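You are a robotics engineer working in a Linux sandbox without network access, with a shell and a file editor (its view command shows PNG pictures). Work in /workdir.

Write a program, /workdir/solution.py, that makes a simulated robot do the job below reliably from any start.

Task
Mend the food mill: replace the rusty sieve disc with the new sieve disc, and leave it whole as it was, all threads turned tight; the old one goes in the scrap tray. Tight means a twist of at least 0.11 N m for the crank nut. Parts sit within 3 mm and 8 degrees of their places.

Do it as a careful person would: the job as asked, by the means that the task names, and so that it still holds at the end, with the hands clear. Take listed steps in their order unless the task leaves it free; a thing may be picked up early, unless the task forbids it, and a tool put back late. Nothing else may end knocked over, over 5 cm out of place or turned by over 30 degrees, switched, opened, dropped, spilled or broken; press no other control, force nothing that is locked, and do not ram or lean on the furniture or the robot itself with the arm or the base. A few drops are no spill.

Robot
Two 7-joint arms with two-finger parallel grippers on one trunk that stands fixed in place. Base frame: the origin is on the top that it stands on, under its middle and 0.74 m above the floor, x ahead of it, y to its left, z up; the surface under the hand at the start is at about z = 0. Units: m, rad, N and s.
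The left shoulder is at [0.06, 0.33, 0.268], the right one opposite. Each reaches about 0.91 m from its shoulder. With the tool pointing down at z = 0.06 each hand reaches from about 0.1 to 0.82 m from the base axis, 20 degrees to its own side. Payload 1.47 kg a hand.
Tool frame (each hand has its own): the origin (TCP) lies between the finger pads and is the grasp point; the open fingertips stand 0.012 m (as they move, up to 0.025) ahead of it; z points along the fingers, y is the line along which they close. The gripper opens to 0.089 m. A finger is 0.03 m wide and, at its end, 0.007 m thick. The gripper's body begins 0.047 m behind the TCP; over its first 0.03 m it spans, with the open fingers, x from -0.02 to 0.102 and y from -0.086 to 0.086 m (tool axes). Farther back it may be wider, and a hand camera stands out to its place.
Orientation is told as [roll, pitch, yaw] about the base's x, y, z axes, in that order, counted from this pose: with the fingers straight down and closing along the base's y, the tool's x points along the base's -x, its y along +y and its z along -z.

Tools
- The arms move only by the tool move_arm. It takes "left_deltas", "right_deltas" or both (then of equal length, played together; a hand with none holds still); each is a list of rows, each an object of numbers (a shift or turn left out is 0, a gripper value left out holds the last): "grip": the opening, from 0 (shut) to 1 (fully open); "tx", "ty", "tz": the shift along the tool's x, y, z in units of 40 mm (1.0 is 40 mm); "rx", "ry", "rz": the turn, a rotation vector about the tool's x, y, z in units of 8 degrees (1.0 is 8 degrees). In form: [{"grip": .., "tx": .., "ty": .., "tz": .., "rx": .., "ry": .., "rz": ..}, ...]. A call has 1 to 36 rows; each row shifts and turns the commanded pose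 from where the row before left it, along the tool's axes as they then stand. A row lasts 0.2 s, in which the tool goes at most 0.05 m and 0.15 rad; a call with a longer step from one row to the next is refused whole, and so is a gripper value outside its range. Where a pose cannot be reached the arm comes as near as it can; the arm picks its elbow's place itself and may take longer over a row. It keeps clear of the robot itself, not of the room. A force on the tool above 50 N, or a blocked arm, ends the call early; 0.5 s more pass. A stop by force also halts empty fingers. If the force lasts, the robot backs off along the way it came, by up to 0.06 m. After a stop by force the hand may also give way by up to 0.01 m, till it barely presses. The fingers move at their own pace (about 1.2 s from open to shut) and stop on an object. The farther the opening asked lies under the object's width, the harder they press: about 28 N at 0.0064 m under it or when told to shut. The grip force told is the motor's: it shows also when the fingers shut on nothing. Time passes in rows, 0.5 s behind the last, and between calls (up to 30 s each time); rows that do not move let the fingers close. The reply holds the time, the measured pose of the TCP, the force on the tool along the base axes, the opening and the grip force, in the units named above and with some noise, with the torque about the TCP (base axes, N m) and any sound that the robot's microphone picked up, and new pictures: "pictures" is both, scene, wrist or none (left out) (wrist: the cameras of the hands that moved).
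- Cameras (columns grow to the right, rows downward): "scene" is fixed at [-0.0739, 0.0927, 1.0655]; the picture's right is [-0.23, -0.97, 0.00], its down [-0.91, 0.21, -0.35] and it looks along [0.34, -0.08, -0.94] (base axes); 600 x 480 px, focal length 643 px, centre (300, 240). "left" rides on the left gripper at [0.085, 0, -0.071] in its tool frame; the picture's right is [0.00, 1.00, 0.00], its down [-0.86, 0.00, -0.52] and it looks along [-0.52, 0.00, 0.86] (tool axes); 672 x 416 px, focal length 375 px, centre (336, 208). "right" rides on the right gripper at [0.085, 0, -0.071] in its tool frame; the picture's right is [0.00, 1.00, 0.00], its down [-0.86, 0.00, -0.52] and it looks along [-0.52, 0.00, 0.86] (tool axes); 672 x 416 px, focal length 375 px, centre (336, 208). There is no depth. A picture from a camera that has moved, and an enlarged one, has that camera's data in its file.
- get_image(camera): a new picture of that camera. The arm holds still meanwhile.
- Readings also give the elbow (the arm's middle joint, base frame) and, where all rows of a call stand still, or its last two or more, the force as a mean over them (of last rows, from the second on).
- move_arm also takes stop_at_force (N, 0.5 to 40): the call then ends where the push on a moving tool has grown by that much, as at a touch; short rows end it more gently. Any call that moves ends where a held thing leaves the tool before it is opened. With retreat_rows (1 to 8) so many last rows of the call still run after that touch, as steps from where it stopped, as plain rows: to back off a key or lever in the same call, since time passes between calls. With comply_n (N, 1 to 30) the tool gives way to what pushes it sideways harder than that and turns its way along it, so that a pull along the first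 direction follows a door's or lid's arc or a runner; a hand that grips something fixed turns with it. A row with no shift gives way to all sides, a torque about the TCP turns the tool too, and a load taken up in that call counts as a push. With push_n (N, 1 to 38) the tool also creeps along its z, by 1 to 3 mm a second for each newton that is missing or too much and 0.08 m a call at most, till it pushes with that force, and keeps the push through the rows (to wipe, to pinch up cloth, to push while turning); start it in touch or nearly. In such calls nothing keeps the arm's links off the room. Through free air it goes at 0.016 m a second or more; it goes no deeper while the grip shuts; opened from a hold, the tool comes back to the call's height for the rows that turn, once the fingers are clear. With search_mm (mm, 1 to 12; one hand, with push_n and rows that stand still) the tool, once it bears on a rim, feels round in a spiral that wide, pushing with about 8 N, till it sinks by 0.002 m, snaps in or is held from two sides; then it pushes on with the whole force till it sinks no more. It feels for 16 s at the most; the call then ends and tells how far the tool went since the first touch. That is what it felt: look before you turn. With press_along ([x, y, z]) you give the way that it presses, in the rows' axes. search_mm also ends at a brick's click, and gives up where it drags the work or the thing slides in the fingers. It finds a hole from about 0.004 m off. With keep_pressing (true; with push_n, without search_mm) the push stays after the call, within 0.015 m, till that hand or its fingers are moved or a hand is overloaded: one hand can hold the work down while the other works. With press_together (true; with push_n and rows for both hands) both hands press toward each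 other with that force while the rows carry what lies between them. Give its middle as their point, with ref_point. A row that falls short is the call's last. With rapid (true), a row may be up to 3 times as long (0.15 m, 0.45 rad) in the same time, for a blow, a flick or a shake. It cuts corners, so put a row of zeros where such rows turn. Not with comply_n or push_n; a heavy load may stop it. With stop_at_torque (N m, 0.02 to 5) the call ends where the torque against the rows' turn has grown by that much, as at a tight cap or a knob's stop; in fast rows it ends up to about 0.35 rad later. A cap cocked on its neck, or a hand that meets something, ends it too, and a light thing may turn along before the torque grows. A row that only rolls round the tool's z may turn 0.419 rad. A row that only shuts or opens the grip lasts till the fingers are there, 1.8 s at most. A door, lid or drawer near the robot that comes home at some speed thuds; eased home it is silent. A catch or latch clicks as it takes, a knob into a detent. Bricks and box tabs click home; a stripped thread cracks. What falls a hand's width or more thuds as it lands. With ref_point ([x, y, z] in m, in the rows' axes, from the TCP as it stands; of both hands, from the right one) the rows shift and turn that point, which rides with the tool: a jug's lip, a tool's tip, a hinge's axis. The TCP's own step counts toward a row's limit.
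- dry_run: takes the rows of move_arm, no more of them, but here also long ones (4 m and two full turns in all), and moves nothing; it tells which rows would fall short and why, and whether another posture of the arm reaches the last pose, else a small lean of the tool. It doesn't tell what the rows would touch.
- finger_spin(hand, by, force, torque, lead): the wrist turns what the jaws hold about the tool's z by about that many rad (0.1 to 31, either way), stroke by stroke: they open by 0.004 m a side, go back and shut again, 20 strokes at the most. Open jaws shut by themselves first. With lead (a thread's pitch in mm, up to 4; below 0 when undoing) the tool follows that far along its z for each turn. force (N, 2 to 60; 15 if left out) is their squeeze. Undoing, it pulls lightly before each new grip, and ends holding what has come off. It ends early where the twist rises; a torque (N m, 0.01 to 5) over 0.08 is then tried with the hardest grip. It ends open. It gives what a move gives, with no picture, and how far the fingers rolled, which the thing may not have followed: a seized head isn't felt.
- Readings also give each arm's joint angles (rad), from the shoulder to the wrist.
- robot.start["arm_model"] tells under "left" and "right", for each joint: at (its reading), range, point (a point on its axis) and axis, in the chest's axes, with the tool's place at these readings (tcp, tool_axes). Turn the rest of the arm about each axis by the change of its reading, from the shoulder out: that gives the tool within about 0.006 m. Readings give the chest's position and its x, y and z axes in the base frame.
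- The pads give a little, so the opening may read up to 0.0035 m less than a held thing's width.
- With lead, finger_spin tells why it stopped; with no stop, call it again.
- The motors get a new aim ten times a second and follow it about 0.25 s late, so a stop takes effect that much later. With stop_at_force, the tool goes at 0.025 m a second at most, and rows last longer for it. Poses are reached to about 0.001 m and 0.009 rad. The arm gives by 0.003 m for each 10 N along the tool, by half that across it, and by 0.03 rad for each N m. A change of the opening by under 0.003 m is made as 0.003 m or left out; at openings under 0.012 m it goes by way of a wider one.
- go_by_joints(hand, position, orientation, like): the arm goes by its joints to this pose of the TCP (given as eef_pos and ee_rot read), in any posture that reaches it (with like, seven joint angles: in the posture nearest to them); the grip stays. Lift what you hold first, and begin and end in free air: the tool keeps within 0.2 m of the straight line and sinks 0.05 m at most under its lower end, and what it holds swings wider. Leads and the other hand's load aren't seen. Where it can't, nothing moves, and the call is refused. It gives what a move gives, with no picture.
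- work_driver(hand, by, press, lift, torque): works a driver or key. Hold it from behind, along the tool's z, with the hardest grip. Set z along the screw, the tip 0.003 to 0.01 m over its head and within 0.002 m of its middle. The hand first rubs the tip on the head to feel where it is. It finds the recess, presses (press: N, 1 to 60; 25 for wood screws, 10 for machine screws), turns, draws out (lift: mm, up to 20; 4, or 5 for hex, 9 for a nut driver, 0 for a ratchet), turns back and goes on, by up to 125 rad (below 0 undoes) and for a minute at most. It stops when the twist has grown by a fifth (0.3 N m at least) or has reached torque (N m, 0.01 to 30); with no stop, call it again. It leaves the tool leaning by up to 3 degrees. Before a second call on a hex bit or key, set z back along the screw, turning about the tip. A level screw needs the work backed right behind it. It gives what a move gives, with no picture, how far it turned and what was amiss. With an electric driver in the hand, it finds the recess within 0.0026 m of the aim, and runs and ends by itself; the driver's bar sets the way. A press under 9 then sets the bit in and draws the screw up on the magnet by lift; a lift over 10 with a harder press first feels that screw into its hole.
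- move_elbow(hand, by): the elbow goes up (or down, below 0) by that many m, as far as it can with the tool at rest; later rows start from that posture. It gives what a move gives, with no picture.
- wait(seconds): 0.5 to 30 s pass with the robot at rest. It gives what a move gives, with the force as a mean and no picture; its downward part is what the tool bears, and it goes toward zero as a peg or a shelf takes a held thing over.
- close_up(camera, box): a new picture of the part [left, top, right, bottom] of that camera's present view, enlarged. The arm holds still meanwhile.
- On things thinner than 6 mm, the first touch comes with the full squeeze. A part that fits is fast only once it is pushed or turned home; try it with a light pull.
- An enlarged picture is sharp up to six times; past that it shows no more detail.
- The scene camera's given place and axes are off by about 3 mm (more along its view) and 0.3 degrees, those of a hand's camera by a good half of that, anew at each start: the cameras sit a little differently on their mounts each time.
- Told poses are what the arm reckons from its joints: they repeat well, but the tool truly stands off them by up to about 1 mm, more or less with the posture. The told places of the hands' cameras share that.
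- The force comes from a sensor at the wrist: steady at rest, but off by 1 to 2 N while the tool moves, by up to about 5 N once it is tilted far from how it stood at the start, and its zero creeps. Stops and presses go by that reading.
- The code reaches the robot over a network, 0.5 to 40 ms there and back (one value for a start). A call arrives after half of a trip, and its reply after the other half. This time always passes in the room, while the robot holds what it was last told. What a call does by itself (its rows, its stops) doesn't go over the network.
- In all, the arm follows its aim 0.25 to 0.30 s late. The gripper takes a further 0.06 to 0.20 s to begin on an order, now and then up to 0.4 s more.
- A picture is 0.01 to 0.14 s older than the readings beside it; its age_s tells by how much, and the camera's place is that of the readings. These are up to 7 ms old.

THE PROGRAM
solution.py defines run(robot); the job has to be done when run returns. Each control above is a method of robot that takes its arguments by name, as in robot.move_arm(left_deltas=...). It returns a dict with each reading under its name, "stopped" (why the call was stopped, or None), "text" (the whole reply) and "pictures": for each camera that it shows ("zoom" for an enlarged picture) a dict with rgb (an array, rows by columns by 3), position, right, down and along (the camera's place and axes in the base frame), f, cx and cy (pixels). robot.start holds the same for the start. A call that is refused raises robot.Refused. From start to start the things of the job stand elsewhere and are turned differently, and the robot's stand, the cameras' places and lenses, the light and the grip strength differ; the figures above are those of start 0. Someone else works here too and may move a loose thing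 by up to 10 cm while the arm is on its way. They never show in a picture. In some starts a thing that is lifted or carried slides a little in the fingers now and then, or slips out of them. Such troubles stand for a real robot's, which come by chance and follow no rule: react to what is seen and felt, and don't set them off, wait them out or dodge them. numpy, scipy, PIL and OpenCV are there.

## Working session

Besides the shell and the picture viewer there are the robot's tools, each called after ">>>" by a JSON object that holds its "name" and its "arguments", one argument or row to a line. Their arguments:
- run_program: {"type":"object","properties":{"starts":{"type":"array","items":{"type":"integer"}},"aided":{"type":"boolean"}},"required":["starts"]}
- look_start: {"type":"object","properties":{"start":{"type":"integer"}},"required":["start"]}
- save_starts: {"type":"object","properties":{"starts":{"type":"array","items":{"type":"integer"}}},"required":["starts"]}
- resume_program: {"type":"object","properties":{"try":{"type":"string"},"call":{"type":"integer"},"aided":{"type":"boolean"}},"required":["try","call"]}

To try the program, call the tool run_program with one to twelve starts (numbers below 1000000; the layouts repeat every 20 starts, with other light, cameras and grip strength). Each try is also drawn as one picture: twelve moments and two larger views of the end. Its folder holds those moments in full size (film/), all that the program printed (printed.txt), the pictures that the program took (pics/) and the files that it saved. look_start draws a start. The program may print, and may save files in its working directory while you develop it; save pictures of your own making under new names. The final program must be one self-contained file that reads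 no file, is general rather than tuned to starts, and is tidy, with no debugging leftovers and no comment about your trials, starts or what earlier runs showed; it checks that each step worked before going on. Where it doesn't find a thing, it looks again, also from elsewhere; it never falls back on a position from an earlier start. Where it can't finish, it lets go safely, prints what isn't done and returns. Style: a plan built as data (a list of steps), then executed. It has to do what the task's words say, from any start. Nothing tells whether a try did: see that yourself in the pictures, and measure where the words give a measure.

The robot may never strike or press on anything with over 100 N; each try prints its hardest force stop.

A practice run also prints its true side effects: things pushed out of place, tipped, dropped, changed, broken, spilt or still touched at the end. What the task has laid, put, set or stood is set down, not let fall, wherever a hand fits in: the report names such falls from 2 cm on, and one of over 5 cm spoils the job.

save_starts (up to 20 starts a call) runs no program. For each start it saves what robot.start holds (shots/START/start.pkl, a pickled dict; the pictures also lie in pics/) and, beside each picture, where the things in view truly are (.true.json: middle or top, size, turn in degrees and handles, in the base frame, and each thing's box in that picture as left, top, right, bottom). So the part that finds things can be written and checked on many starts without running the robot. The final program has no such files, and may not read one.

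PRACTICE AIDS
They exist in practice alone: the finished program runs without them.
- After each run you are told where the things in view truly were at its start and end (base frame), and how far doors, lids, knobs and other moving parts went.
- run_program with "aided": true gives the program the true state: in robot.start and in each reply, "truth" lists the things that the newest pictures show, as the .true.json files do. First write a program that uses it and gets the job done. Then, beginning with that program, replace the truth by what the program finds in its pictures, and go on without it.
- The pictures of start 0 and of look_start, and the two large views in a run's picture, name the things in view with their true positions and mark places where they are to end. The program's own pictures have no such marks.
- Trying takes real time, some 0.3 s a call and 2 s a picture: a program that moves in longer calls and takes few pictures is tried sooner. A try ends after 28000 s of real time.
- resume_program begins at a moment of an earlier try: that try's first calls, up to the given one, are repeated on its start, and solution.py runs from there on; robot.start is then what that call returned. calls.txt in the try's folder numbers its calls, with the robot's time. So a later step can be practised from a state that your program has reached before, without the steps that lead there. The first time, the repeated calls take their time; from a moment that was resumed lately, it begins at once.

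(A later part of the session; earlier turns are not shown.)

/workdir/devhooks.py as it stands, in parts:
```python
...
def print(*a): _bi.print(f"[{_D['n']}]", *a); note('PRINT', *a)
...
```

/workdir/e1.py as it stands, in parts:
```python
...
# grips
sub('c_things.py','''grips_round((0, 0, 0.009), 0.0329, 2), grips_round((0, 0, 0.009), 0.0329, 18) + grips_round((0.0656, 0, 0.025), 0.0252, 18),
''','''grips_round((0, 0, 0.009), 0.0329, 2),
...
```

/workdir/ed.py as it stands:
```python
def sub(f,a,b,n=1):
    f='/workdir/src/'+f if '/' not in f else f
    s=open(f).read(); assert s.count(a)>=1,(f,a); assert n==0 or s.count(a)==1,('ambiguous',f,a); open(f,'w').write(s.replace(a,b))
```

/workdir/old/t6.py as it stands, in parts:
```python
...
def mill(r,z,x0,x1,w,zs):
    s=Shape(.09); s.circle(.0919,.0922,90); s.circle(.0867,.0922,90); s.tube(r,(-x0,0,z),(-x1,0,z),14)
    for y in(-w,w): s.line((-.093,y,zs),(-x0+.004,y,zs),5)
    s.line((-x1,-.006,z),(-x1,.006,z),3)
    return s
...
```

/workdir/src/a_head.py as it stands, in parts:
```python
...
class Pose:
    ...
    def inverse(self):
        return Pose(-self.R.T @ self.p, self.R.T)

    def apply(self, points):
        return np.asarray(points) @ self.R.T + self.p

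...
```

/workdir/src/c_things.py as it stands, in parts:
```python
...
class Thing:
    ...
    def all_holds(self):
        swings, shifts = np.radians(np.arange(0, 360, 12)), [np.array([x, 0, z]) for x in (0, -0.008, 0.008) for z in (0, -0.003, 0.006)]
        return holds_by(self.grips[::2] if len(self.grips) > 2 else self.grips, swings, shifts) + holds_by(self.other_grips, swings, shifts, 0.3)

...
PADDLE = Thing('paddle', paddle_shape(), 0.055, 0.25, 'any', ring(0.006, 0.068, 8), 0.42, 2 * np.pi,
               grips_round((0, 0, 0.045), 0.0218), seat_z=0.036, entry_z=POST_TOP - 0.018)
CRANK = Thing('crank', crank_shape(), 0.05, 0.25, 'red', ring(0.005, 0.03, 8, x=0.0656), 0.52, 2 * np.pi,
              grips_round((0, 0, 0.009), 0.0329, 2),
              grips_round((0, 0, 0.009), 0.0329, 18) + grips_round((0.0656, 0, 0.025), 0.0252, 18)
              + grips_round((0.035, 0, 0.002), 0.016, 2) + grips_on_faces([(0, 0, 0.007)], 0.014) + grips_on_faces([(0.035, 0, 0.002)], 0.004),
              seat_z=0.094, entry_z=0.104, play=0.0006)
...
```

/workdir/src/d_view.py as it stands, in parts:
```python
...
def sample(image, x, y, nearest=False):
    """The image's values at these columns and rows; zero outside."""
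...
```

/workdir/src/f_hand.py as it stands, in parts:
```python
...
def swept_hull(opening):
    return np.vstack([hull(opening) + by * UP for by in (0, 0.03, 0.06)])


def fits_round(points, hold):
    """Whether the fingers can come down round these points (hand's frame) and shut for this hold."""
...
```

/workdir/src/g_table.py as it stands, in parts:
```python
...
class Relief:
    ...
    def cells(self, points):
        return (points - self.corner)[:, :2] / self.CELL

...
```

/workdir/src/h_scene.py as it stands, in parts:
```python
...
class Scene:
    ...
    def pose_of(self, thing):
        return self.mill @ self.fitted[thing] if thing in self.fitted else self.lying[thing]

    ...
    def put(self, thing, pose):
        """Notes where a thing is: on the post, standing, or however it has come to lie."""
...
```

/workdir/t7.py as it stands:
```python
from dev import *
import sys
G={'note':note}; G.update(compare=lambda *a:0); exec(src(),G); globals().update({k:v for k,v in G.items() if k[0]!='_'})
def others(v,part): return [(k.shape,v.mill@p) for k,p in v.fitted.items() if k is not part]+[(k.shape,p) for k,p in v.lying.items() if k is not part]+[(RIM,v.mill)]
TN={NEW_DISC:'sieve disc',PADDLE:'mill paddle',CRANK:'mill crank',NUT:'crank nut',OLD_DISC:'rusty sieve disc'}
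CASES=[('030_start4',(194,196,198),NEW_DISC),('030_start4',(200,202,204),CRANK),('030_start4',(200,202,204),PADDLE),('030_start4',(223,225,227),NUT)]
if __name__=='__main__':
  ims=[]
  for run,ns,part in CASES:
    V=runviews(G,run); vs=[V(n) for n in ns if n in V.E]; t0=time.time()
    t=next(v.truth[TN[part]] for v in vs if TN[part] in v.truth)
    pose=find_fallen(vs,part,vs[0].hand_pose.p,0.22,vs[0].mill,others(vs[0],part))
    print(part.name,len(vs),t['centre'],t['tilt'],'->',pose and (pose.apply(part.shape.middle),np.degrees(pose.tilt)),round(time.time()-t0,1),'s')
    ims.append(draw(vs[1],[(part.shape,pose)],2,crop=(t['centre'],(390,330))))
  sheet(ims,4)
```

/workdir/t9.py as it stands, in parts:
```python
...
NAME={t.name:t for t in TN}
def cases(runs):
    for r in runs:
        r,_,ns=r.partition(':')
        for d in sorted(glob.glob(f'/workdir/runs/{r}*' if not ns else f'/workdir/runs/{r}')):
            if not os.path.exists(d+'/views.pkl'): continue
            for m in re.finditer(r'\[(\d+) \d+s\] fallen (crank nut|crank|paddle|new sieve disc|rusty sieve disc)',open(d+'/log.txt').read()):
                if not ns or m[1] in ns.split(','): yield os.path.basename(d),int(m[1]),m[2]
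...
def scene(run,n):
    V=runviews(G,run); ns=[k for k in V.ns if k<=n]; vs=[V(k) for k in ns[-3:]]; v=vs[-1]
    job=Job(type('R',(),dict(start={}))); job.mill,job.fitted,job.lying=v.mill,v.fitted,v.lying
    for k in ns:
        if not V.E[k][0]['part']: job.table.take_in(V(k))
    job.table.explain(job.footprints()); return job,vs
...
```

```bash
cd /workdir && cat src/j_job.py src/k_plan.py; cat devhooks.py xdrop.py build.py t10.py
```

```text
# ---------------------------------------------------------------- the job

AIMS = [(0, 0), (1, 0), (-1, 0), (0, 1), (0, -1), (2, 0), (-2, 0)]      # in units of a part's play
TIGHT = 0.165           # the twist that the nut is turned to
DRAG = 0.06             # how far the crank turns along with it at the last


class Job(Handling):
    """The actions that the plan is made of. After trouble and recover, each can be begun again."""

    def scrap(self, part):
        if self.is_scrapped(part):
            return
        hand = self.fetch(part)
        for z in (0.13, 0.06):
            for _ in range(5):
                pose = self.placing(hand, self.lying[TRAY].p + TRAY_FLOOR * UP)
                hand.travel(Pose(pose.p + z * UP - 0.025 * heading(pose.yaw), pose.R))      # so that three of its sides are in view
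                view = self.look(hand)
                hold_seen = self.see_hold(hand, view)
                if self.track(hand, view, TRAY) < 0.012:
                    break
            else:
                raise Trouble('the tray does not stay in its place')
        self.set_down(hand, self.lying[TRAY].p + TRAY_FLOOR * UP, hold_seen)
        if not self.is_scrapped(part):
            raise Trouble(f'the {part.name} does not lie in the tray')

    # -------- putting a part on the post

    def seat_of(self, hand, part):
        """Where the held part has to come to lie."""
        if part is CRANK:
            paddle = self.pose_of(PADDLE)
            return Pose.at(at_height(paddle.p, part.seat_z), paddle.yaw + self.seats[CRANK].yaw - self.seats[PADDLE].yaw)
        if part is PADDLE:
            return self.mill @ self.seats[part]
        roll = np.pi + hand.side * 2.6 if part is NUT else hand.easy_roll
        return Pose.at(at_height(self.mill.p, part.seat_z), hand.yaw_for(self.mill.p, roll) + hand.hold.yaw)

    def bring(self, part):
        """Fetches the part, once all that goes under it is in, and holds it over the post; gives the hand and the seat."""
        for lower in STACK[:STACK.index(part)]:
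            self.fit(lower)
        hand = self.fetch(part)
        for _ in range(5):
            if not part.is_held_true(hand.hold):
                break
            seat = self.seat_of(hand, part)
            hand.travel(Pose(at_height(seat.p, CLEAR_Z + 0.002), seat.R) @ hand.hold.inverse())
            view = self.look(hand)
            if not self.see_hold(hand, view):
                break
            if self.track_mill(hand, view) < 0.008 and part.is_held_true(hand.hold):
                if part is CRANK:
                    self.see_in_place(hand, view, PADDLE)
                return hand, self.seat_of(hand, part)
        raise Trouble(f'the {part.name} cannot be brought true over the post')

    def is_seated(self, part):
        return part in self.fitted and self.fitted[part].p[2] < part.seat_z + 0.005

    def fit(self, part):
        """Slides the part onto the post, trying next to the aim where it meets an edge."""
        if self.is_seated(part):
            return
        hand, seat = self.bring(part)
        if not any(self.enter(hand, part, Pose(seat.p + hand.pose.R @ [x, y, 0] * part.play, seat.R)) for x, y in AIMS):
            raise Trouble(f'the {part.name} does not go onto the post')
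        if part is CRANK:       # turned to where it stood, with the paddle
            seat = Pose.at(seat.p, (self.mill @ self.seats[part]).yaw + DRAG)
            held = hand.pose @ hand.hold
            hand.go(held.nudged(np.r_[np.zeros(5), wrap(seat.yaw - held.yaw)], np.zeros(3)) @ hand.hold.inverse())
        hand.let_go()
        self.lose(part, seat)       # until it has been seen there
        hand.rise()
        view = self.look(hand)
        if self.track_mill(hand, view) > 0.015:
            raise Trouble('the mill has moved')
        self.put(part, Pose(at_height(self.mill.p, part.seat_z), seat.R))
        self.see_in_place(hand, view, part, loose=True)
        if not self.is_seated(part):
            raise Trouble(f'the {part.name} stands too high')
        if part is not CRANK:
            self.fitted[part] = Pose.at(part.seat_z * UP, self.fitted[part].yaw)

    def over_entry(self, hand, part, seat):
        """Brings the part to just above where it slides on; gives the hand's pose for the seated part."""
        home = seat @ hand.hold.inverse()
        start = home.raised(part.entry_z - part.seat_z + 0.004)
        if hand.pose.p[2] > start.p[2] + 0.004:
            hand.settle(Pose(at_height(start.p, hand.pose.p[2]), start.R), 0.0015)
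            if hand.feel(start, 4, slowly=0.003):
                raise Trouble(f'the {part.name} met something over the post')
        else:
            hand.go(Pose(at_height(hand.pose.p, start.p[2]), hand.pose.R))
        hand.settle(start, 0.4 * part.play)
        return home

    def enter(self, hand, part, seat):
        """One try at sliding the part down to that seat; tells whether it got there."""
        home = self.over_entry(hand, part, seat)
        depth = part.entry_z - part.seat_z
        note('enter', hand.pose.p, home.p)  #D
        if hand.feel(home.raised(depth - 0.007), 4, slowly=0.02, crawl=0.0015) and hand.pose.p[2] > home.p[2] + depth - 0.004:
            note('stalled', hand.pose.p[2] - home.p[2] - depth, hand.reading('force'))  #D
            return False
        lowest = max(home.p[2], PALM_Z + 0.002)
        hand.slide(Pose(at_height(home.p, lowest - 0.003 * (lowest == home.p[2])), home.R), 5, slowly=0.008)
        note('down', hand.pose.p[2] - lowest, hand.reading('force'))  #D
        if hand.pose.p[2] > lowest + 0.004:
            raise Trouble(f'the {part.name} sticks on the post')
        return True

    # -------- the nut

    def start_nut(self):
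        """Sets the nut on the post and turns it under a light push; a light pull shows whether its thread has taken."""
        hand, seat = self.bring(NUT)
        if not hand.feel(self.over_entry(hand, NUT, seat), 3, slowly=0.02, crawl=0.0015):
            raise Trouble('the nut did not meet the post')
        nut = hand.pose @ hand.hold
        note('nut on post', nut.p, hand.reading('force'))  #D
        angles = np.arange(0.135, hand.room_to_turn(-1), 0.135)
        hand.part = None
        self.lose(NUT, nut)         # until it is known to be fast
        hand.play(hand.rows_through([Pose.at(nut.p, nut.yaw - angle) @ hand.hold.inverse() for angle in angles]), push_n=4)
        nut = hand.pose @ hand.hold
        note('first stroke', nut.p, hand.reading('force'), hand.wrist)  #D
        fast = hand.tug()
        del self.lost[NUT]
        if not fast:
            hand.part = NUT
            raise Trouble('the thread does not take')
        self.fitted[NUT], self.free_turn = Pose(nut.p[2] * UP), self.free_turn - angles[-1]
        if hand.pose.tilt > 0.03 or apart(hand.pose.p, nut.p) > 0.0015:
            hand.play([grip_row(hand.opening + 0.012)])
            hand.settle(Pose.at(nut.p - NUT.true_holds[0].pose.p[2] * UP, hand.pose.yaw), 0.0008)
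            hand.shut_on(NUT, hand.gripped_width)

    def tighten(self):
        if self.working.opening > self.working.gripped_width + 0.005:
            self.start_nut()
        hand = self.working
        for _ in range(16):
            self.regrip_nut(hand, -1)
            fast = min(hand.room_to_turn(-1), max(0.0, self.free_turn - 2.3))
            slow = max(0.0, hand.room_to_turn(-1) - fast - 0.1)
            rows = roll_rows(-fast, 0.41, PITCH) + roll_rows(-slow, 0.13, PITCH)
            bears = hand.play(rows + [STILL], stop_at_torque=0.07 if slow else 0.12)
            self.nut_turned(-fast - slow)
            note('do', fast, slow, bears, hand.pose.p, hand.twist, hand.opening, hand.wrist)  #D
            if bears and self.snug(hand):
                hand.let_go()
                return
        raise Trouble('the nut does not get tight')

    def snug(self, hand):
        """Turns on in small steps and reads the twist at rest; tells whether the nut is tight."""
        if hand.room_to_turn(-1) < 1.0:
            self.regrip_nut(hand, -1)
        twists = []
        while len(twists) < 26:
            hand.play(([] if twists else [HOLD_DOWN]) + roll_rows(-0.044, 0.1) + [STILL] * 2)
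            twists.append(hand.twist)
            note('snug', hand.twist, hand.opening, hand.reading('force'), hand.pose.p, np.degrees(hand.pose.yaw))  #D
            if twists[-1] >= TIGHT or min(twists[-8:]) >= 0.125 and len(twists) >= 8:
                return True
            if len(twists) >= 7 and max(twists[-7:]) < 0.04:
                break
        return False

    # -------- at the end, and after trouble

    def inspect(self):
        """Looks from two sides whether every part sits in its place."""
        hand, views = self.working, []
        for turn in (0.0, 1.5 if hand.easy_roll < np.pi else -1.5):
            hand.travel(hand.over(self.mill.p, 0.18, hand.easy_roll + turn), opening=0.06)
            views.append(self.look(hand))
            if self.track_mill(hand, views[-1]) > 0.015:
                raise Trouble('the mill has moved')
        for part in reversed(STACK):
            seat = self.mill @ self.seats[part]
            pose = find_near(views, part, Pose(seat.p, self.pose_of(part).R), self.in_the_way(hand, but=part), loose=True)
            compare(part.name, pose)  #D
            if pose is None or np.linalg.norm(pose.p - seat.p) > 0.003 or pose.tilt > 0.14:
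                raise Trouble(f'the {part.name} does not sit in its place')
            self.fitted[part] = self.mill.inverse() @ pose

    def clear_hands(self):
        for hand in (self.left, self.right):
            hand.rest()

    def empty_hands(self):
        for hand in (self.left, self.right):
            if not hand.part and hand.opening < 0.036:
                hand.let_go()
            hand.rise(by_feel=True)
            if hand.part:
                self.park(hand)

    def recover(self):
        """Empties the hands, finds what is lost, and stands every loose part upright on the open table."""
        self.empty_hands()
        for thing in list(self.lost):
            self.seek(thing)
        for part in [thing for thing in self.lying if thing is not TRAY]:
            self.lay_aside(part)


# ---------------------------------------------------------------- the plan

@dataclass
class Step:
    aim: str
    action: object
    arguments: tuple = ()
    tries: int = 12


PLAN = [
    Step('find the mill, the tray and the new disc', Job.survey, tries=2),
    Step('note how the mill is built', Job.study_mill),
    Step('undo the crank nut and lay it aside', Job.lay_aside, (NUT,)),
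    Step('lift the crank off and lay it aside', Job.lay_aside, (CRANK,)),
    Step('lift the paddle out and lay it aside', Job.lay_aside, (PADDLE,)),
    Step('put the rusty disc in the scrap tray', Job.scrap, (OLD_DISC,)),
    Step('put the new disc in', Job.fit, (NEW_DISC,)),
    Step('put the paddle back', Job.fit, (PADDLE,)),
    Step('put the crank back', Job.fit, (CRANK,)),
    Step('start the crank nut on its thread', Job.start_nut),
    Step('turn the crank nut tight', Job.tighten),
    Step('check that the mill is whole', Job.inspect, tries=2),
    Step('take the hands clear', Job.clear_hands),
]
LAST_RESORT = [
    Step('set down what is held', Job.empty_hands, tries=3),
    Step('take the hands clear', Job.clear_hands, tries=1),
]


def carry_out(job, step):
    """Tries the step, recovering after each trouble; tells whether it is done."""
    for attempt in range(step.tries):
        try:
            if attempt and step in PLAN:
                job.recover()
            note('=====', step.aim); snapshot(job, step, attempt)  #D
            step.action(job, *step.arguments)
            return True
        except Exception as trouble:
            print(f'{step.aim}: {trouble}')
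            trace(trouble)  #D
            if isinstance(trouble, Slipped):
                job.lose(trouble.part, trouble.pose)
    return False


def run(robot):
    job = Job(robot)
    for number, step in enumerate(PLAN):
        if skip(job, number): continue  #D
        if not carry_out(job, step):
            for resort in LAST_RESORT:
                carry_out(job, resort)
            print('Not done: ' + '; '.join(rest.aim for rest in PLAN[number:]))
            return
    print('The mill is mended.')


# ======== development hooks
import pickle as _pk, traceback as _tb, time as _time
np.set_printoptions(suppress=True, precision=4, linewidth=200)
_D = dict(n=0, t=0.0, truth={}, views=[], job=None, maps=[], pics=0)
_NAMES = {'new sieve disc': 'sieve disc', 'paddle': 'mill paddle', 'crank': 'mill crank'}
def _fmt(x):
    if isinstance(x, (float, np.floating)): return round(float(x), 4)
    if isinstance(x, np.ndarray): return x.round(4 if np.abs(x).max() < 1 else 1)
    return x
import builtins as _bi
def note(*a):
    with open('log.txt', 'a') as f: _bi.print(f"  [{_D['n']} {_D['t']:.0f}s]", *map(_fmt, a), file=f)
def print(*a): _bi.print(f"[{_D['n']}]", *a); note('PRINT', *a)
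def log_call(link, control, arguments, reply):
    _D['n'] += 1; _D['t'] = reply.get('t', _D['t'])
    if reply.get('stopped') and 'asked' not in reply['stopped']: note('STOP', control, reply['stopped'])
    for k in reply:
        if 'sound' in k or 'hear' in k: print('SOUND', reply[k])
    if control == 'dry_run' and 'fall short' in reply['text']: note('dry', reply['text'][:230].replace(chr(10), ' '))
    if control == 'get_image': _D['truth'] = {t['name']: t for t in reply.get('truth') or []}
def log_view(job, hand, view):
    _D['job'] = job
    P = lambda p: None if p is None else (p.p.copy(), p.R.copy())
    _D['views'].append(dict(n=_D['n'], hand=hand.name, pose=P(hand.pose), opening=hand.opening, mount=P(hand.mount), tint=hand.palette, part=hand.part and hand.part.name,
                            hold=P(hand.hold), mill=P(job.mill), fitted={k.name: P(v) for k, v in job.fitted.items()}, lying={k.name: P(v) for k, v in job.lying.items()}, truth=_D['truth'], joints=hand.reading('joint angles'), lost={k.name: P(v) for k, v in job.lost.items()}))
    _pk.dump(_D['views'], open('views.pkl', 'wb'))
def log_map(job, spot, cost):
    note('spot', spot, cost)
    im = np.dstack([job.table.known * 200] * 3).astype(np.uint8)
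    for c, r in job.footprints(): im[job.table.distance(c) < r] = (200, 100, 0)
    im[job.table.distance(spot) < 0.02] = (0, 0, 255)
    cv2.imwrite(f"map{_D['n']}.png", cv2.resize(im.transpose(1, 0, 2)[::-1, ::-1], None, fx=4, fy=4, interpolation=cv2.INTER_NEAREST))
def compare(name, pose):
    t = _D['truth'].get(_NAMES.get(name, name))
    if not t or 'centre' not in t or pose is None: return
    off = {'crank': (0.0317, 0, 0.0168), 'paddle': (0.009, 0, 0.034), 'food mill bowl': (-0.0513, 0.0085, 0.059), 'crank nut': (0, 0, 0.0085)}.get(name, (0, 0, 0.01))
    a = np.radians(t['yaw'])
    c = Pose.at(pose.p, a + (0 if name in ('crank', 'paddle', 'food mill bowl') else 0)).apply(off) if name != 'crank' else pose.apply(off)
    note('   truth', name, 'err mm', ((c - t['centre']) * 1e3).round(1), 'yaw', round(np.degrees(pose.yaw), 1), t['yaw'], 'tilt', round(np.degrees(pose.tilt), 1), t['tilt'], 'at', t['centre'])
_run = run
def run(robot):
    try: _run(robot)
    except Exception: _tb.print_exc(); print(_tb.format_exc())
    note('end')
import io as _io, base64 as _b64, zlib as _zl
_THINGS = {t.name: t for t in (TRAY, OLD_DISC, NEW_DISC, PADDLE, CRANK, NUT)}
_RESUME = None
def trace(e):
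    if not isinstance(e, Trouble): print(_tb.format_exc())
def snapshot(job, step, attempt=0):
    _D['step'] = step
    class P(_pk.Pickler):
        def persistent_id(self, o):
            if isinstance(o, Thing): return ('T', o.name)
            if isinstance(o, Link): return ('L',)
            if isinstance(o, Hand): return ('H', o.name)
            if isinstance(o, Pose): return ('P', o.p.tolist(), o.R.tolist())
            if isinstance(o, Table): return ('M', np.packbits(o.known).tobytes())
    f = _io.BytesIO(); P(f).dump((PLAN.index(step) if step in PLAN else -1, _D['n'], job.__dict__, job.left.__dict__, job.right.__dict__))
    open(f"state_{_D['n']}.txt", 'w').write(_b64.b64encode(_zl.compress(f.getvalue())).decode())
def skip(job, number):
    global _RESUME
    if _RESUME is None: return False
    if isinstance(_RESUME, str):
        class U(_pk.Unpickler):
            def persistent_load(self, i):
                if i[0] == 'T': return _THINGS[i[1]]
                if i[0] == 'L': return job.left.link
                if i[0] == 'H': return hands[i[1]]
                if i[0] == 'P': return Pose(np.array(i[1]), np.array(i[2]))
                t = Table(); t.known = np.unpackbits(np.frombuffer(i[1], np.uint8))[:t.known.size].reshape(t.known.shape).astype(bool); return t
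        hands = dict(left=job.left, right=job.right)
        _RESUME, _D['n'], j, l, r = U(_io.BytesIO(_zl.decompress(_b64.b64decode(_RESUME)))).load()
        job.__dict__.update(j); job.left.__dict__.update(l); job.right.__dict__.update(r)
    if number < _RESUME: return True
    _RESUME = None
    return False
_FITS = []
def note_fit(score, count=None, pose=None, rests=True):
    if pose is not None: return _FITS.append((score, count, pose)) if rests else None
    L = sorted(_FITS, key=lambda f: -(f[0] - score) * f[1]); _FITS.clear(); out = []
    for s, c, p in L:
        if all(np.linalg.norm(p.p - q.p) > 0.008 or np.linalg.norm(p.R[:, 2] - q.R[:, 2]) > 0.5 for _, _, q in out): out.append((s, c, p))
    return ' '.join(f"{s:.2f}x{c:.0f}@({p.p[0]:.3f},{p.p[1]:.3f},{p.p[2]:.3f})/{np.degrees(p.tilt):.0f}" for s, c, p in out[:3])

# forced drops, for testing the recovery
_DROP_P, _DROP_ONLY, _DROP_SEED, _DROP_SHARE = 0.35, None, 0, None
_go = Hand.go
_dropped = dict(seen=set(), rng=None)
def _go_drop(self, target, step=0.035, opening=None):
    if self.part and apart(self.pose.p, target.p) > 0.06 and _D.get('step') and self.part in (_D['step'].arguments or (NUT,)):
        key = _D['step'].aim
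        if _dropped['rng'] is None: _dropped['rng'] = np.random.default_rng(_DROP_SEED + int(abs(self.link.robot.start['left_eef_pos'][0] * 1e4 + self.link.robot.start['right_eef_pos'][1] * 1e7)))
        if key not in _dropped['seen']:
            _dropped['seen'].add(key); rng = _dropped['rng']
            chance, share = rng.random(), float(np.clip(rng.uniform(-0.2, 1.1), 0, 1))
            share = share if _DROP_SHARE is None else _DROP_SHARE
            if chance < _DROP_P and (_DROP_ONLY is None or any(w in key for w in _DROP_ONLY)):
                rows = self.rows_through(self.path(self.pose, target, step)); k = int(share * len(rows))
                print('FORCED DROP', self.part.name, round(share, 2))
                part = self.part; self.part = None
                self.play(rows[:k] + [dict(row, **grip_row(self.opening + 0.008)) for row in (rows[k:] + [STILL] * 4)[:4]])
                self.part = part
                self.play([grip_row(0.0)])
    return _go(self, target, step, opening)
Hand.go = _go_drop
import glob, sys, re
s=''.join(open(f).read() for f in sorted(glob.glob('/workdir/src/*.py')))
if 'final' in sys.argv: s=''.join(l for l in s.splitlines(True) if not l.rstrip().endswith('#D'))
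else:
    s+=open('/workdir/devhooks.py').read()
    for f in sys.argv[1:]:
        s+= "\n_RESUME = %r\n" % open(f).read() if f.endswith('.txt') else open(f).read()
compile(s,'solution.py','exec'); open('/workdir/solution.py','w').write(s); print(len(s.splitlines()),'lines')
# offline test of the grasp choice for found poses:  t10.py run:n ...
from t9 import *
F=pickle.load(open('found.pkl','rb'))
for c in cases(sys.argv[1:]):
    if not F.get(c): continue
    part=NAME[c[2]]; job,vs=scene(*c[:2]); job.put(part,Pose(*F[c])); hand=job.right; hand.link.readings.update({'right_joint angles':vs[-1].e['joints']}); t0=time.process_time()
    o=sorted(job.ways_to_take(hand,part,part.all_holds),key=lambda o:o[0])
    print(c,len(o),f'{time.process_time()-t0:.0f}s',*[f"| {k:.1f} w{h.width} s{h.spread} lean{np.degrees(p[1].lean[:2]).round()} ht{np.degrees(h.pose.tilt):.0f}" for k,p,h in o[:1]+[x for x in o if x[2].width!=o[0][2].width][:1]])
```

```bash
cd /workdir && cat t9.py && python3 - <<'E'
import pickle
F=pickle.load(open('found.pkl','rb'))
for k,v in F.items(): print(k, None if v is None else (v[0].round(3), v[1][:,2].round(2)))
E
nproc
```

```text
# offline test of find_fallen on every logged search:  t9.py [run-glob ...] [part=word] [max=N] [n=..] [cols=]
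from t7 import *
import re, multiprocessing as mp
h=open('/workdir/devhooks.py').read(); exec(h[h.index('_FITS = []'):],G)
NAME={t.name:t for t in TN}
def cases(runs):
    for r in runs:
        r,_,ns=r.partition(':')
        for d in sorted(glob.glob(f'/workdir/runs/{r}*' if not ns else f'/workdir/runs/{r}')):
            if not os.path.exists(d+'/views.pkl'): continue
            for m in re.finditer(r'\[(\d+) \d+s\] fallen (crank nut|crank|paddle|new sieve disc|rusty sieve disc)',open(d+'/log.txt').read()):
                if not ns or m[1] in ns.split(','): yield os.path.basename(d),int(m[1]),m[2]
LOG=[]
def scene(run,n):
    V=runviews(G,run); ns=[k for k in V.ns if k<=n]; vs=[V(k) for k in ns[-3:]]; v=vs[-1]
    job=Job(type('R',(),dict(start={}))); job.mill,job.fitted,job.lying=v.mill,v.fitted,v.lying
    for k in ns:
        if not V.E[k][0]['part']: job.table.take_in(V(k))
    job.table.explain(job.footprints()); return job,vs
def one(c):
    run,n,name=c; part=NAME[name]; job,vs=scene(run,n); job.forget(part)
    t=next((v.truth[TN[part]] for v in vs if TN[part] in v.truth),None); LOG.clear(); G['note']=lambda *a:LOG.append(a); t0=time.process_time()
    v=vs[-1]; z=v.hand_pose.p[2]
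    _,pose=job.make_out(job.right,vs,part,v.hand_pose.p,z,v.mill@Pose(part.seat_z*UP))
    cl=None if pose is None else pose.apply(part.shape.cloud); mid=None if pose is None else (cl.min(0)+cl.max(0))/2
    err=None if pose is None or t is None else np.linalg.norm(mid-t['centre'])*1e3
    txt=f"{run[:3]}_{run[9:]} {n} {name[:5]} z{z:.2f} d{t and round(apart(t['centre'],v.hand_pose.p),2)} t{t and t['tilt']} -> "+('none' if pose is None else f"err {err and round(err)}")+f" | {[a[1] for a in LOG if a[0]=='anchors']} {time.process_time()-t0:.0f}s "+[a for a in LOG if a[0]=='fallen'][-1][2]
    c=mid if pose is not None else np.array(t['centre'] if t else v.hand_pose.p)
    return txt,np.hstack([draw(u,[(part.shape,pose,others(v,part))],2 if part is NUT else 1,crop=(c,(220,220)))[::1] for u in vs]),pose and (pose.p,pose.R)
if __name__=='__main__':
    opt=dict(a.split('=') for a in sys.argv[1:] if '=' in a)
    C=[c for c in cases([a for a in sys.argv[1:] if '=' not in a]) if opt.get('part','') in c[2]]
    seen={}; C=[c for c in C if seen.setdefault(c[0],[]).append(0) or len(seen[c[0]])<=int(opt.get('max',99))]
    with mp.Pool(int(os.cpu_count())) as p: R=p.map(one,C,1)
    for k,r in enumerate(R): print(k,r[0][:int(opt.get('w',175))])
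    sheet([r[1] for r in R],int(opt.get('cols',2)))
    old=pickle.load(open('found.pkl','rb')) if os.path.exists('found.pkl') else {}
    pickle.dump({**old,**{c:r[2] for c,r in zip(C,R)}},open('found.pkl','wb'))
('036_start1', 241, 'new sieve disc') (array([ 0.253, -0.137,  0.092]), array([-0.  ,  0.01,  1.  ]))
('036_start1', 247, 'new sieve disc') (array([ 0.253, -0.137,  0.092]), array([0.01, 0.  , 1.  ]))
('036_start8', 107, 'crank') (array([0.193, 0.016, 0.017]), array([0.94, 0.29, 0.2 ]))
('036_start8', 365, 'new sieve disc') (array([ 0.28 , -0.367,  0.022]), array([-0.  , -0.01, -1.  ]))
('036_start3', 108, 'crank') (array([ 0.281, -0.123,  0.025]), array([ 0.95, -0.09, -0.3 ]))
('036_start3', 114, 'crank') (array([ 0.283, -0.121,  0.022]), array([ 0.97, -0.17, -0.18]))
('036_start3', 142, 'crank') (array([ 0.278, -0.159,  0.019]), array([-0.06, -1.  , -0.03]))
('036_start3', 149, 'crank') (array([ 0.28 , -0.159,  0.026]), array([-0.08, -1.  ,  0.04]))
('036_start3', 167, 'crank') (array([ 0.28 , -0.156,  0.021]), array([-0.01, -0.96, -0.29]))
('036_start3', 173, 'crank') (array([ 0.28 , -0.159,  0.017]), array([-0.06, -1.  , -0.02]))
('036_start3', 187, 'crank') None
('036_start3', 240, 'crank') (array([ 0.281, -0.159,  0.018]), array([-0.05, -1.  , -0.02]))
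('036_start3', 268, 'crank') (array([ 0.28 , -0.159,  0.017]), array([-0.06, -1.  , -0.02]))
('036_start5', 105, 'crank') (array([ 0.443, -0.065,  0.058]), array([-0.2 , -0.04, -0.98]))
('036_start5', 148, 'crank') (array([ 0.634, -0.244,  0.02 ]), array([ 0.47,  0.84, -0.26]))
('036_start5', 164, 'crank') None
('036_start6', 209, 'paddle') None
('036_start6', 228, 'paddle') None
('036_start6', 249, 'paddle') (array([0.594, 0.257, 0.038]), array([ 0.34, -0.85, -0.4 ]))
('036_start6', 255, 'paddle') (array([0.593, 0.257, 0.038]), array([ 0.36, -0.85, -0.39]))
('036_start9', 83, 'crank nut') (array([ 0.234, -0.231,  0.019]), array([ 0.01, -0.01, -1.  ]))
('036_start9', 338, 'paddle') (array([ 0.299, -0.49 ,  0.038]), array([-0.63, -0.67, -0.4 ]))
('036_start1', 164, 'rusty sieve disc') (array([ 0.224, -0.023,  0.069]), array([-0.26, -0.64,  0.73]))
('036_start1', 170, 'rusty sieve disc') (array([ 0.224, -0.023,  0.069]), array([-0.26, -0.64,  0.72]))
('036_start8', 287, 'rusty sieve disc') (array([0.315, 0.087, 0.014]), array([-0.  ,  0.16,  0.99]))
('036_start8', 293, 'rusty sieve disc') (array([0.315, 0.087, 0.014]), array([0.  , 0.16, 0.99]))
('036_start9', 238, 'rusty sieve disc') (array([ 0.31 , -0.037,  0.109]), array([0.01, 0.3 , 0.95]))
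('036_start9', 244, 'rusty sieve disc') (array([ 0.31 , -0.038,  0.109]), array([0.02, 0.29, 0.96]))
('034_start12', 81, 'crank nut') (array([ 0.4  , -0.045,  0.117]), array([ 0.  , -0.01,  1.  ]))
('034_start12', 87, 'crank nut') (array([ 0.4  , -0.045,  0.117]), array([ 0.04, -0.  ,  1.  ]))
('034_start12', 121, 'crank nut') (array([ 0.459, -0.321,  0.017]), array([-0.95,  0.32, -0.03]))
('034_start18', 83, 'crank nut') (array([ 0.398, -0.004,  0.048]), array([ 0.71,  0.7 , -0.02]))
('034_start18', 120, 'crank nut') (array([ 0.4  , -0.004,  0.047]), array([0.71, 0.69, 0.14]))
('034_start20', 83, 'crank nut') (array([ 0.237, -0.095,  0.048]), array([-0.74,  0.68, -0.02]))
('034_start20', 89, 'crank nut') None
('034_start21', 87, 'crank nut') (array([0.352, 0.164, 0.014]), array([-0.55,  0.83,  0.  ]))
('034_start21', 93, 'crank nut') (array([0.352, 0.164, 0.014]), array([-0.57,  0.82, -0.03]))
('034_start21', 121, 'crank nut') (array([0.352, 0.165, 0.015]), array([-0.58,  0.82,  0.02]))
2
```

```bash
cd /workdir && export OMP_NUM_THREADS=1 OPENBLAS_NUM_THREADS=1; cat > t11.py <<'E'
from t9 import *
from collections import Counter
F=pickle.load(open('found.pkl','rb'))
for c in cases(sys.argv[1:]):
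    if not F.get(c): continue
    part=NAME[c[2]]; job,vs=scene(*c[:2]); job.put(part,Pose(*F[c])); hand=job.right; hand.link.readings.update({'right_joint angles':vs[-1].e['joints']})
    pose=job.pose_of(part); m=job.mill.inverse()@pose
    print(c, 'middle in mill', m.apply(part.shape.middle).round(4), 'r', np.hypot(*m.apply(part.shape.middle)[:2]).round(4),'axis', m.R[:,2].round(2), {k.name:round(np.degrees(v.yaw)) for k,v in job.fitted.items()})
    for drop in ([],[CRANK],[CRANK,PADDLE]):
        for d in drop: job.fitted.pop(d,None)
        relief=job.relief(but=part); res=[]
        for hold in part.all_holds:
            grasp=pose@hold.pose.inverse()
            if grasp.tilt>1.15: continue
            v=replace(hold,spread=0.009)
            if not fits_round(hold.pose.apply(part.shape.cloud), v): continue
            pts=grasp.apply(swept_hull(v.opening))
            tops, bottoms = (sample(layers, *relief.cells(pts).T, nearest=True) for layers in (relief.tops, relief.bottoms))
            hit=((bottoms < pts[:, 2:]) & (pts[:, 2:] < tops))[:,0]
            res.append((hit.sum(),hold.width,round(np.degrees(grasp.tilt)),grasp.p[2].round(3), job.mill.inverse().apply(pts[hit]).mean(0).round(3) if hit.any() else None, swept_hull(v.opening)[hit].mean(0).round(3) if hit.any() else None))
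        res.sort(key=lambda r:r[0]); print(' without',[d.name for d in drop],len(res), sum(r[0]<=8 for r in res)); 
        for r in res[:4]: print('    ',r)
E
python3 t11.py 034_start18:83 034_start20:83 2>&1 | tail -40
```

```text
('034_start18', 83, 'crank nut') middle in mill [0.019  0.0338 0.0475] r 0.0388 axis [-0.85  0.53 -0.02] {'rusty sieve disc': 0, 'crank': 0, 'paddle': 0}
 without [] 1467 0
     (np.int64(38), 0.017, 28, np.float64(0.071), array([0.035, 0.027, 0.083]), array([0.006, 0.018, 0.011]))
     (np.int64(38), 0.017, 28, np.float64(0.071), array([0.035, 0.027, 0.083]), array([-0.006, -0.018,  0.011]))
     (np.int64(42), 0.017, 16, np.float64(0.069), array([0.052, 0.014, 0.098]), array([0.013, 0.039, 0.026]))
     (np.int64(42), 0.017, 16, np.float64(0.069), array([0.052, 0.014, 0.098]), array([-0.013, -0.039,  0.026]))
 without ['crank'] 1467 10
     (np.int64(2), 0.017, 20, np.float64(0.071), array([0.017, 0.006, 0.084]), array([0.019, 0.013, 0.02 ]))
     (np.int64(2), 0.017, 8, np.float64(0.07), array([0.016, 0.065, 0.046]), array([-0.016, -0.02 , -0.027]))
     (np.int64(3), 0.017, 8, np.float64(0.067), array([0.03 , 0.057, 0.043]), array([-0.016, -0.003, -0.027]))
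     (np.int64(4), 0.017, 20, np.float64(0.068), array([0.021, 0.022, 0.067]), array([0.01 , 0.008, 0.002]))
 without ['crank', 'paddle'] 1467 41
     (np.int64(0), 0.017, 8, np.float64(0.066), None, None)
     (np.int64(0), 0.017, 8, np.float64(0.069), None, None)
     (np.int64(0), 0.017, 4, np.float64(0.066), None, None)
     (np.int64(0), 0.017, 4, np.float64(0.069), None, None)
('034_start20', 83, 'crank nut') middle in mill [0.0213 0.0459 0.0479] r 0.0506 axis [ 0.17 -0.99 -0.02] {'rusty sieve disc': 0, 'crank': 0, 'paddle': 0}
 without [] 1476 0
     (np.int64(14), 0.0287, 9, np.float64(0.07), array([0.041, 0.053, 0.06 ]), array([-0.011,  0.022, -0.013]))
     (np.int64(17), 0.0287, 17, np.float64(0.07), array([-0.014,  0.035,  0.078]), array([-0.001,  0.026,  0.016]))
     (np.int64(20), 0.0287, 9, np.float64(0.067), array([0.042, 0.051, 0.06 ]), array([-0.009,  0.023, -0.01 ]))
     (np.int64(20), 0.0287, 19, np.float64(0.071), array([0.042, 0.063, 0.07 ]), array([-0.015,  0.026, -0.   ]))
 without ['crank'] 1476 0
     (np.int64(14), 0.0287, 9, np.float64(0.07), array([0.041, 0.053, 0.06 ]), array([-0.011,  0.022, -0.013]))
     (np.int64(15), 0.0287, 11, np.float64(0.069), array([0.046, 0.06 , 0.063]), array([-0.012,  0.029, -0.012]))
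     (np.int64(16), 0.0287, 21, np.float64(0.071), array([0.037, 0.053, 0.067]), array([-0.002,  0.02 , -0.008]))
     (np.int64(17), 0.0287, 17, np.float64(0.07), array([-0.014,  0.035,  0.078]), array([-0.001,  0.026,  0.016]))
 without ['crank', 'paddle'] 1476 1
     (np.int64(8), 0.0287, 11, np.float64(0.068), array([0.041, 0.051, 0.067]), array([-0.011,  0.023, -0.007]))
     (np.int64(12), 0.0287, 11, np.float64(0.066), array([0.045, 0.051, 0.063]), array([-0.011,  0.026, -0.007]))
     (np.int64(12), 0.0287, 9, np.float64(0.07), array([0.049, 0.058, 0.063]), array([-0.015,  0.031, -0.011]))
     (np.int64(12), 0.0287, 18, np.float64(0.068), array([-0.013, -0.004,  0.077]), array([-0.03 ,  0.031,  0.023]))
```

```bash
cd /workdir && export OMP_NUM_THREADS=1 OPENBLAS_NUM_THREADS=1; python3 - <<'E'
from ed import sub
sub('c_things.py',"""        swings, shifts = np.radians(np.arange(0, 360, 12)), [np.array([x, 0, z]) for x in (0, -0.008, 0.008) for z in (0, -0.003, 0.006)]
""","""        swings = np.radians(np.arange(0, 360, 12))
        shifts = [np.array([x, 0, z]) for x in (0, -0.008, 0.008) + (-0.013, 0.013) * (self.radius < 0.02) for z in (0, -0.003, 0.006)]
""")
E
python3 t11.py 034_start18:83 034_start20:83 2>&1 | tail -40
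```

```text
('034_start18', 83, 'crank nut') middle in mill [0.019  0.0338 0.0475] r 0.0388 axis [-0.85  0.53 -0.02] {'rusty sieve disc': 0, 'crank': 0, 'paddle': 0}
 without [] 2445 0
     (np.int64(38), 0.017, 28, np.float64(0.071), array([0.035, 0.027, 0.083]), array([0.006, 0.018, 0.011]))
     (np.int64(38), 0.017, 28, np.float64(0.071), array([0.035, 0.027, 0.083]), array([-0.006, -0.018,  0.011]))
     (np.int64(42), 0.017, 16, np.float64(0.069), array([0.052, 0.014, 0.098]), array([0.013, 0.039, 0.026]))
     (np.int64(42), 0.017, 16, np.float64(0.069), array([0.052, 0.014, 0.098]), array([-0.013, -0.039,  0.026]))
 without ['crank'] 2445 12
     (np.int64(2), 0.017, 20, np.float64(0.071), array([0.017, 0.006, 0.084]), array([0.019, 0.013, 0.02 ]))
     (np.int64(2), 0.017, 8, np.float64(0.07), array([0.016, 0.065, 0.046]), array([-0.016, -0.02 , -0.027]))
     (np.int64(3), 0.017, 20, np.float64(0.073), array([0.02 , 0.068, 0.053]), array([-0.016, -0.017, -0.027]))
     (np.int64(3), 0.017, 8, np.float64(0.067), array([0.03 , 0.057, 0.043]), array([-0.016, -0.003, -0.027]))
 without ['crank', 'paddle'] 2445 70
     (np.int64(0), 0.017, 8, np.float64(0.066), None, None)
     (np.int64(0), 0.017, 8, np.float64(0.069), None, None)
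     (np.int64(0), 0.017, 4, np.float64(0.066), None, None)
     (np.int64(0), 0.017, 4, np.float64(0.069), None, None)
('034_start20', 83, 'crank nut') middle in mill [0.0213 0.0459 0.0479] r 0.0506 axis [ 0.17 -0.99 -0.02] {'rusty sieve disc': 0, 'crank': 0, 'paddle': 0}
 without [] 2460 0
     (np.int64(14), 0.0287, 9, np.float64(0.07), array([0.041, 0.053, 0.06 ]), array([-0.011,  0.022, -0.013]))
     (np.int64(17), 0.0287, 19, np.float64(0.072), array([0.023, 0.033, 0.063]), array([ 0.004,  0.001, -0.011]))
     (np.int64(17), 0.0287, 17, np.float64(0.07), array([-0.014,  0.035,  0.078]), array([-0.001,  0.026,  0.016]))
     (np.int64(20), 0.0287, 9, np.float64(0.067), array([0.042, 0.051, 0.06 ]), array([-0.009,  0.023, -0.01 ]))
 without ['crank'] 2460 0
     (np.int64(12), 0.0287, 19, np.float64(0.072), array([0.032, 0.04 , 0.064]), array([-0.002,  0.012, -0.01 ]))
     (np.int64(14), 0.0287, 9, np.float64(0.07), array([0.041, 0.053, 0.06 ]), array([-0.011,  0.022, -0.013]))
     (np.int64(15), 0.0287, 11, np.float64(0.069), array([0.046, 0.06 , 0.063]), array([-0.012,  0.029, -0.012]))
     (np.int64(15), 0.0287, 9, np.float64(0.071), array([0.018, 0.027, 0.057]), array([ 0.006, -0.005, -0.013]))
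 without ['crank', 'paddle'] 2460 4
     (np.int64(5), 0.0287, 9, np.float64(0.071), array([0.055, 0.054, 0.066]), array([-0.015,  0.036, -0.009]))
     (np.int64(6), 0.0287, 17, np.float64(0.07), array([-0.018,  0.021,  0.096]), array([-0.01 ,  0.027,  0.035]))
     (np.int64(7), 0.0287, 19, np.float64(0.072), array([0.055, 0.059, 0.072]), array([-0.015,  0.038, -0.001]))
     (np.int64(8), 0.0287, 11, np.float64(0.068), array([0.041, 0.051, 0.067]), array([-0.011,  0.023, -0.007]))
```

```bash
cd /workdir && cp -r src old/src_v5 && python3 build.py
```

```text
2181 lines
```

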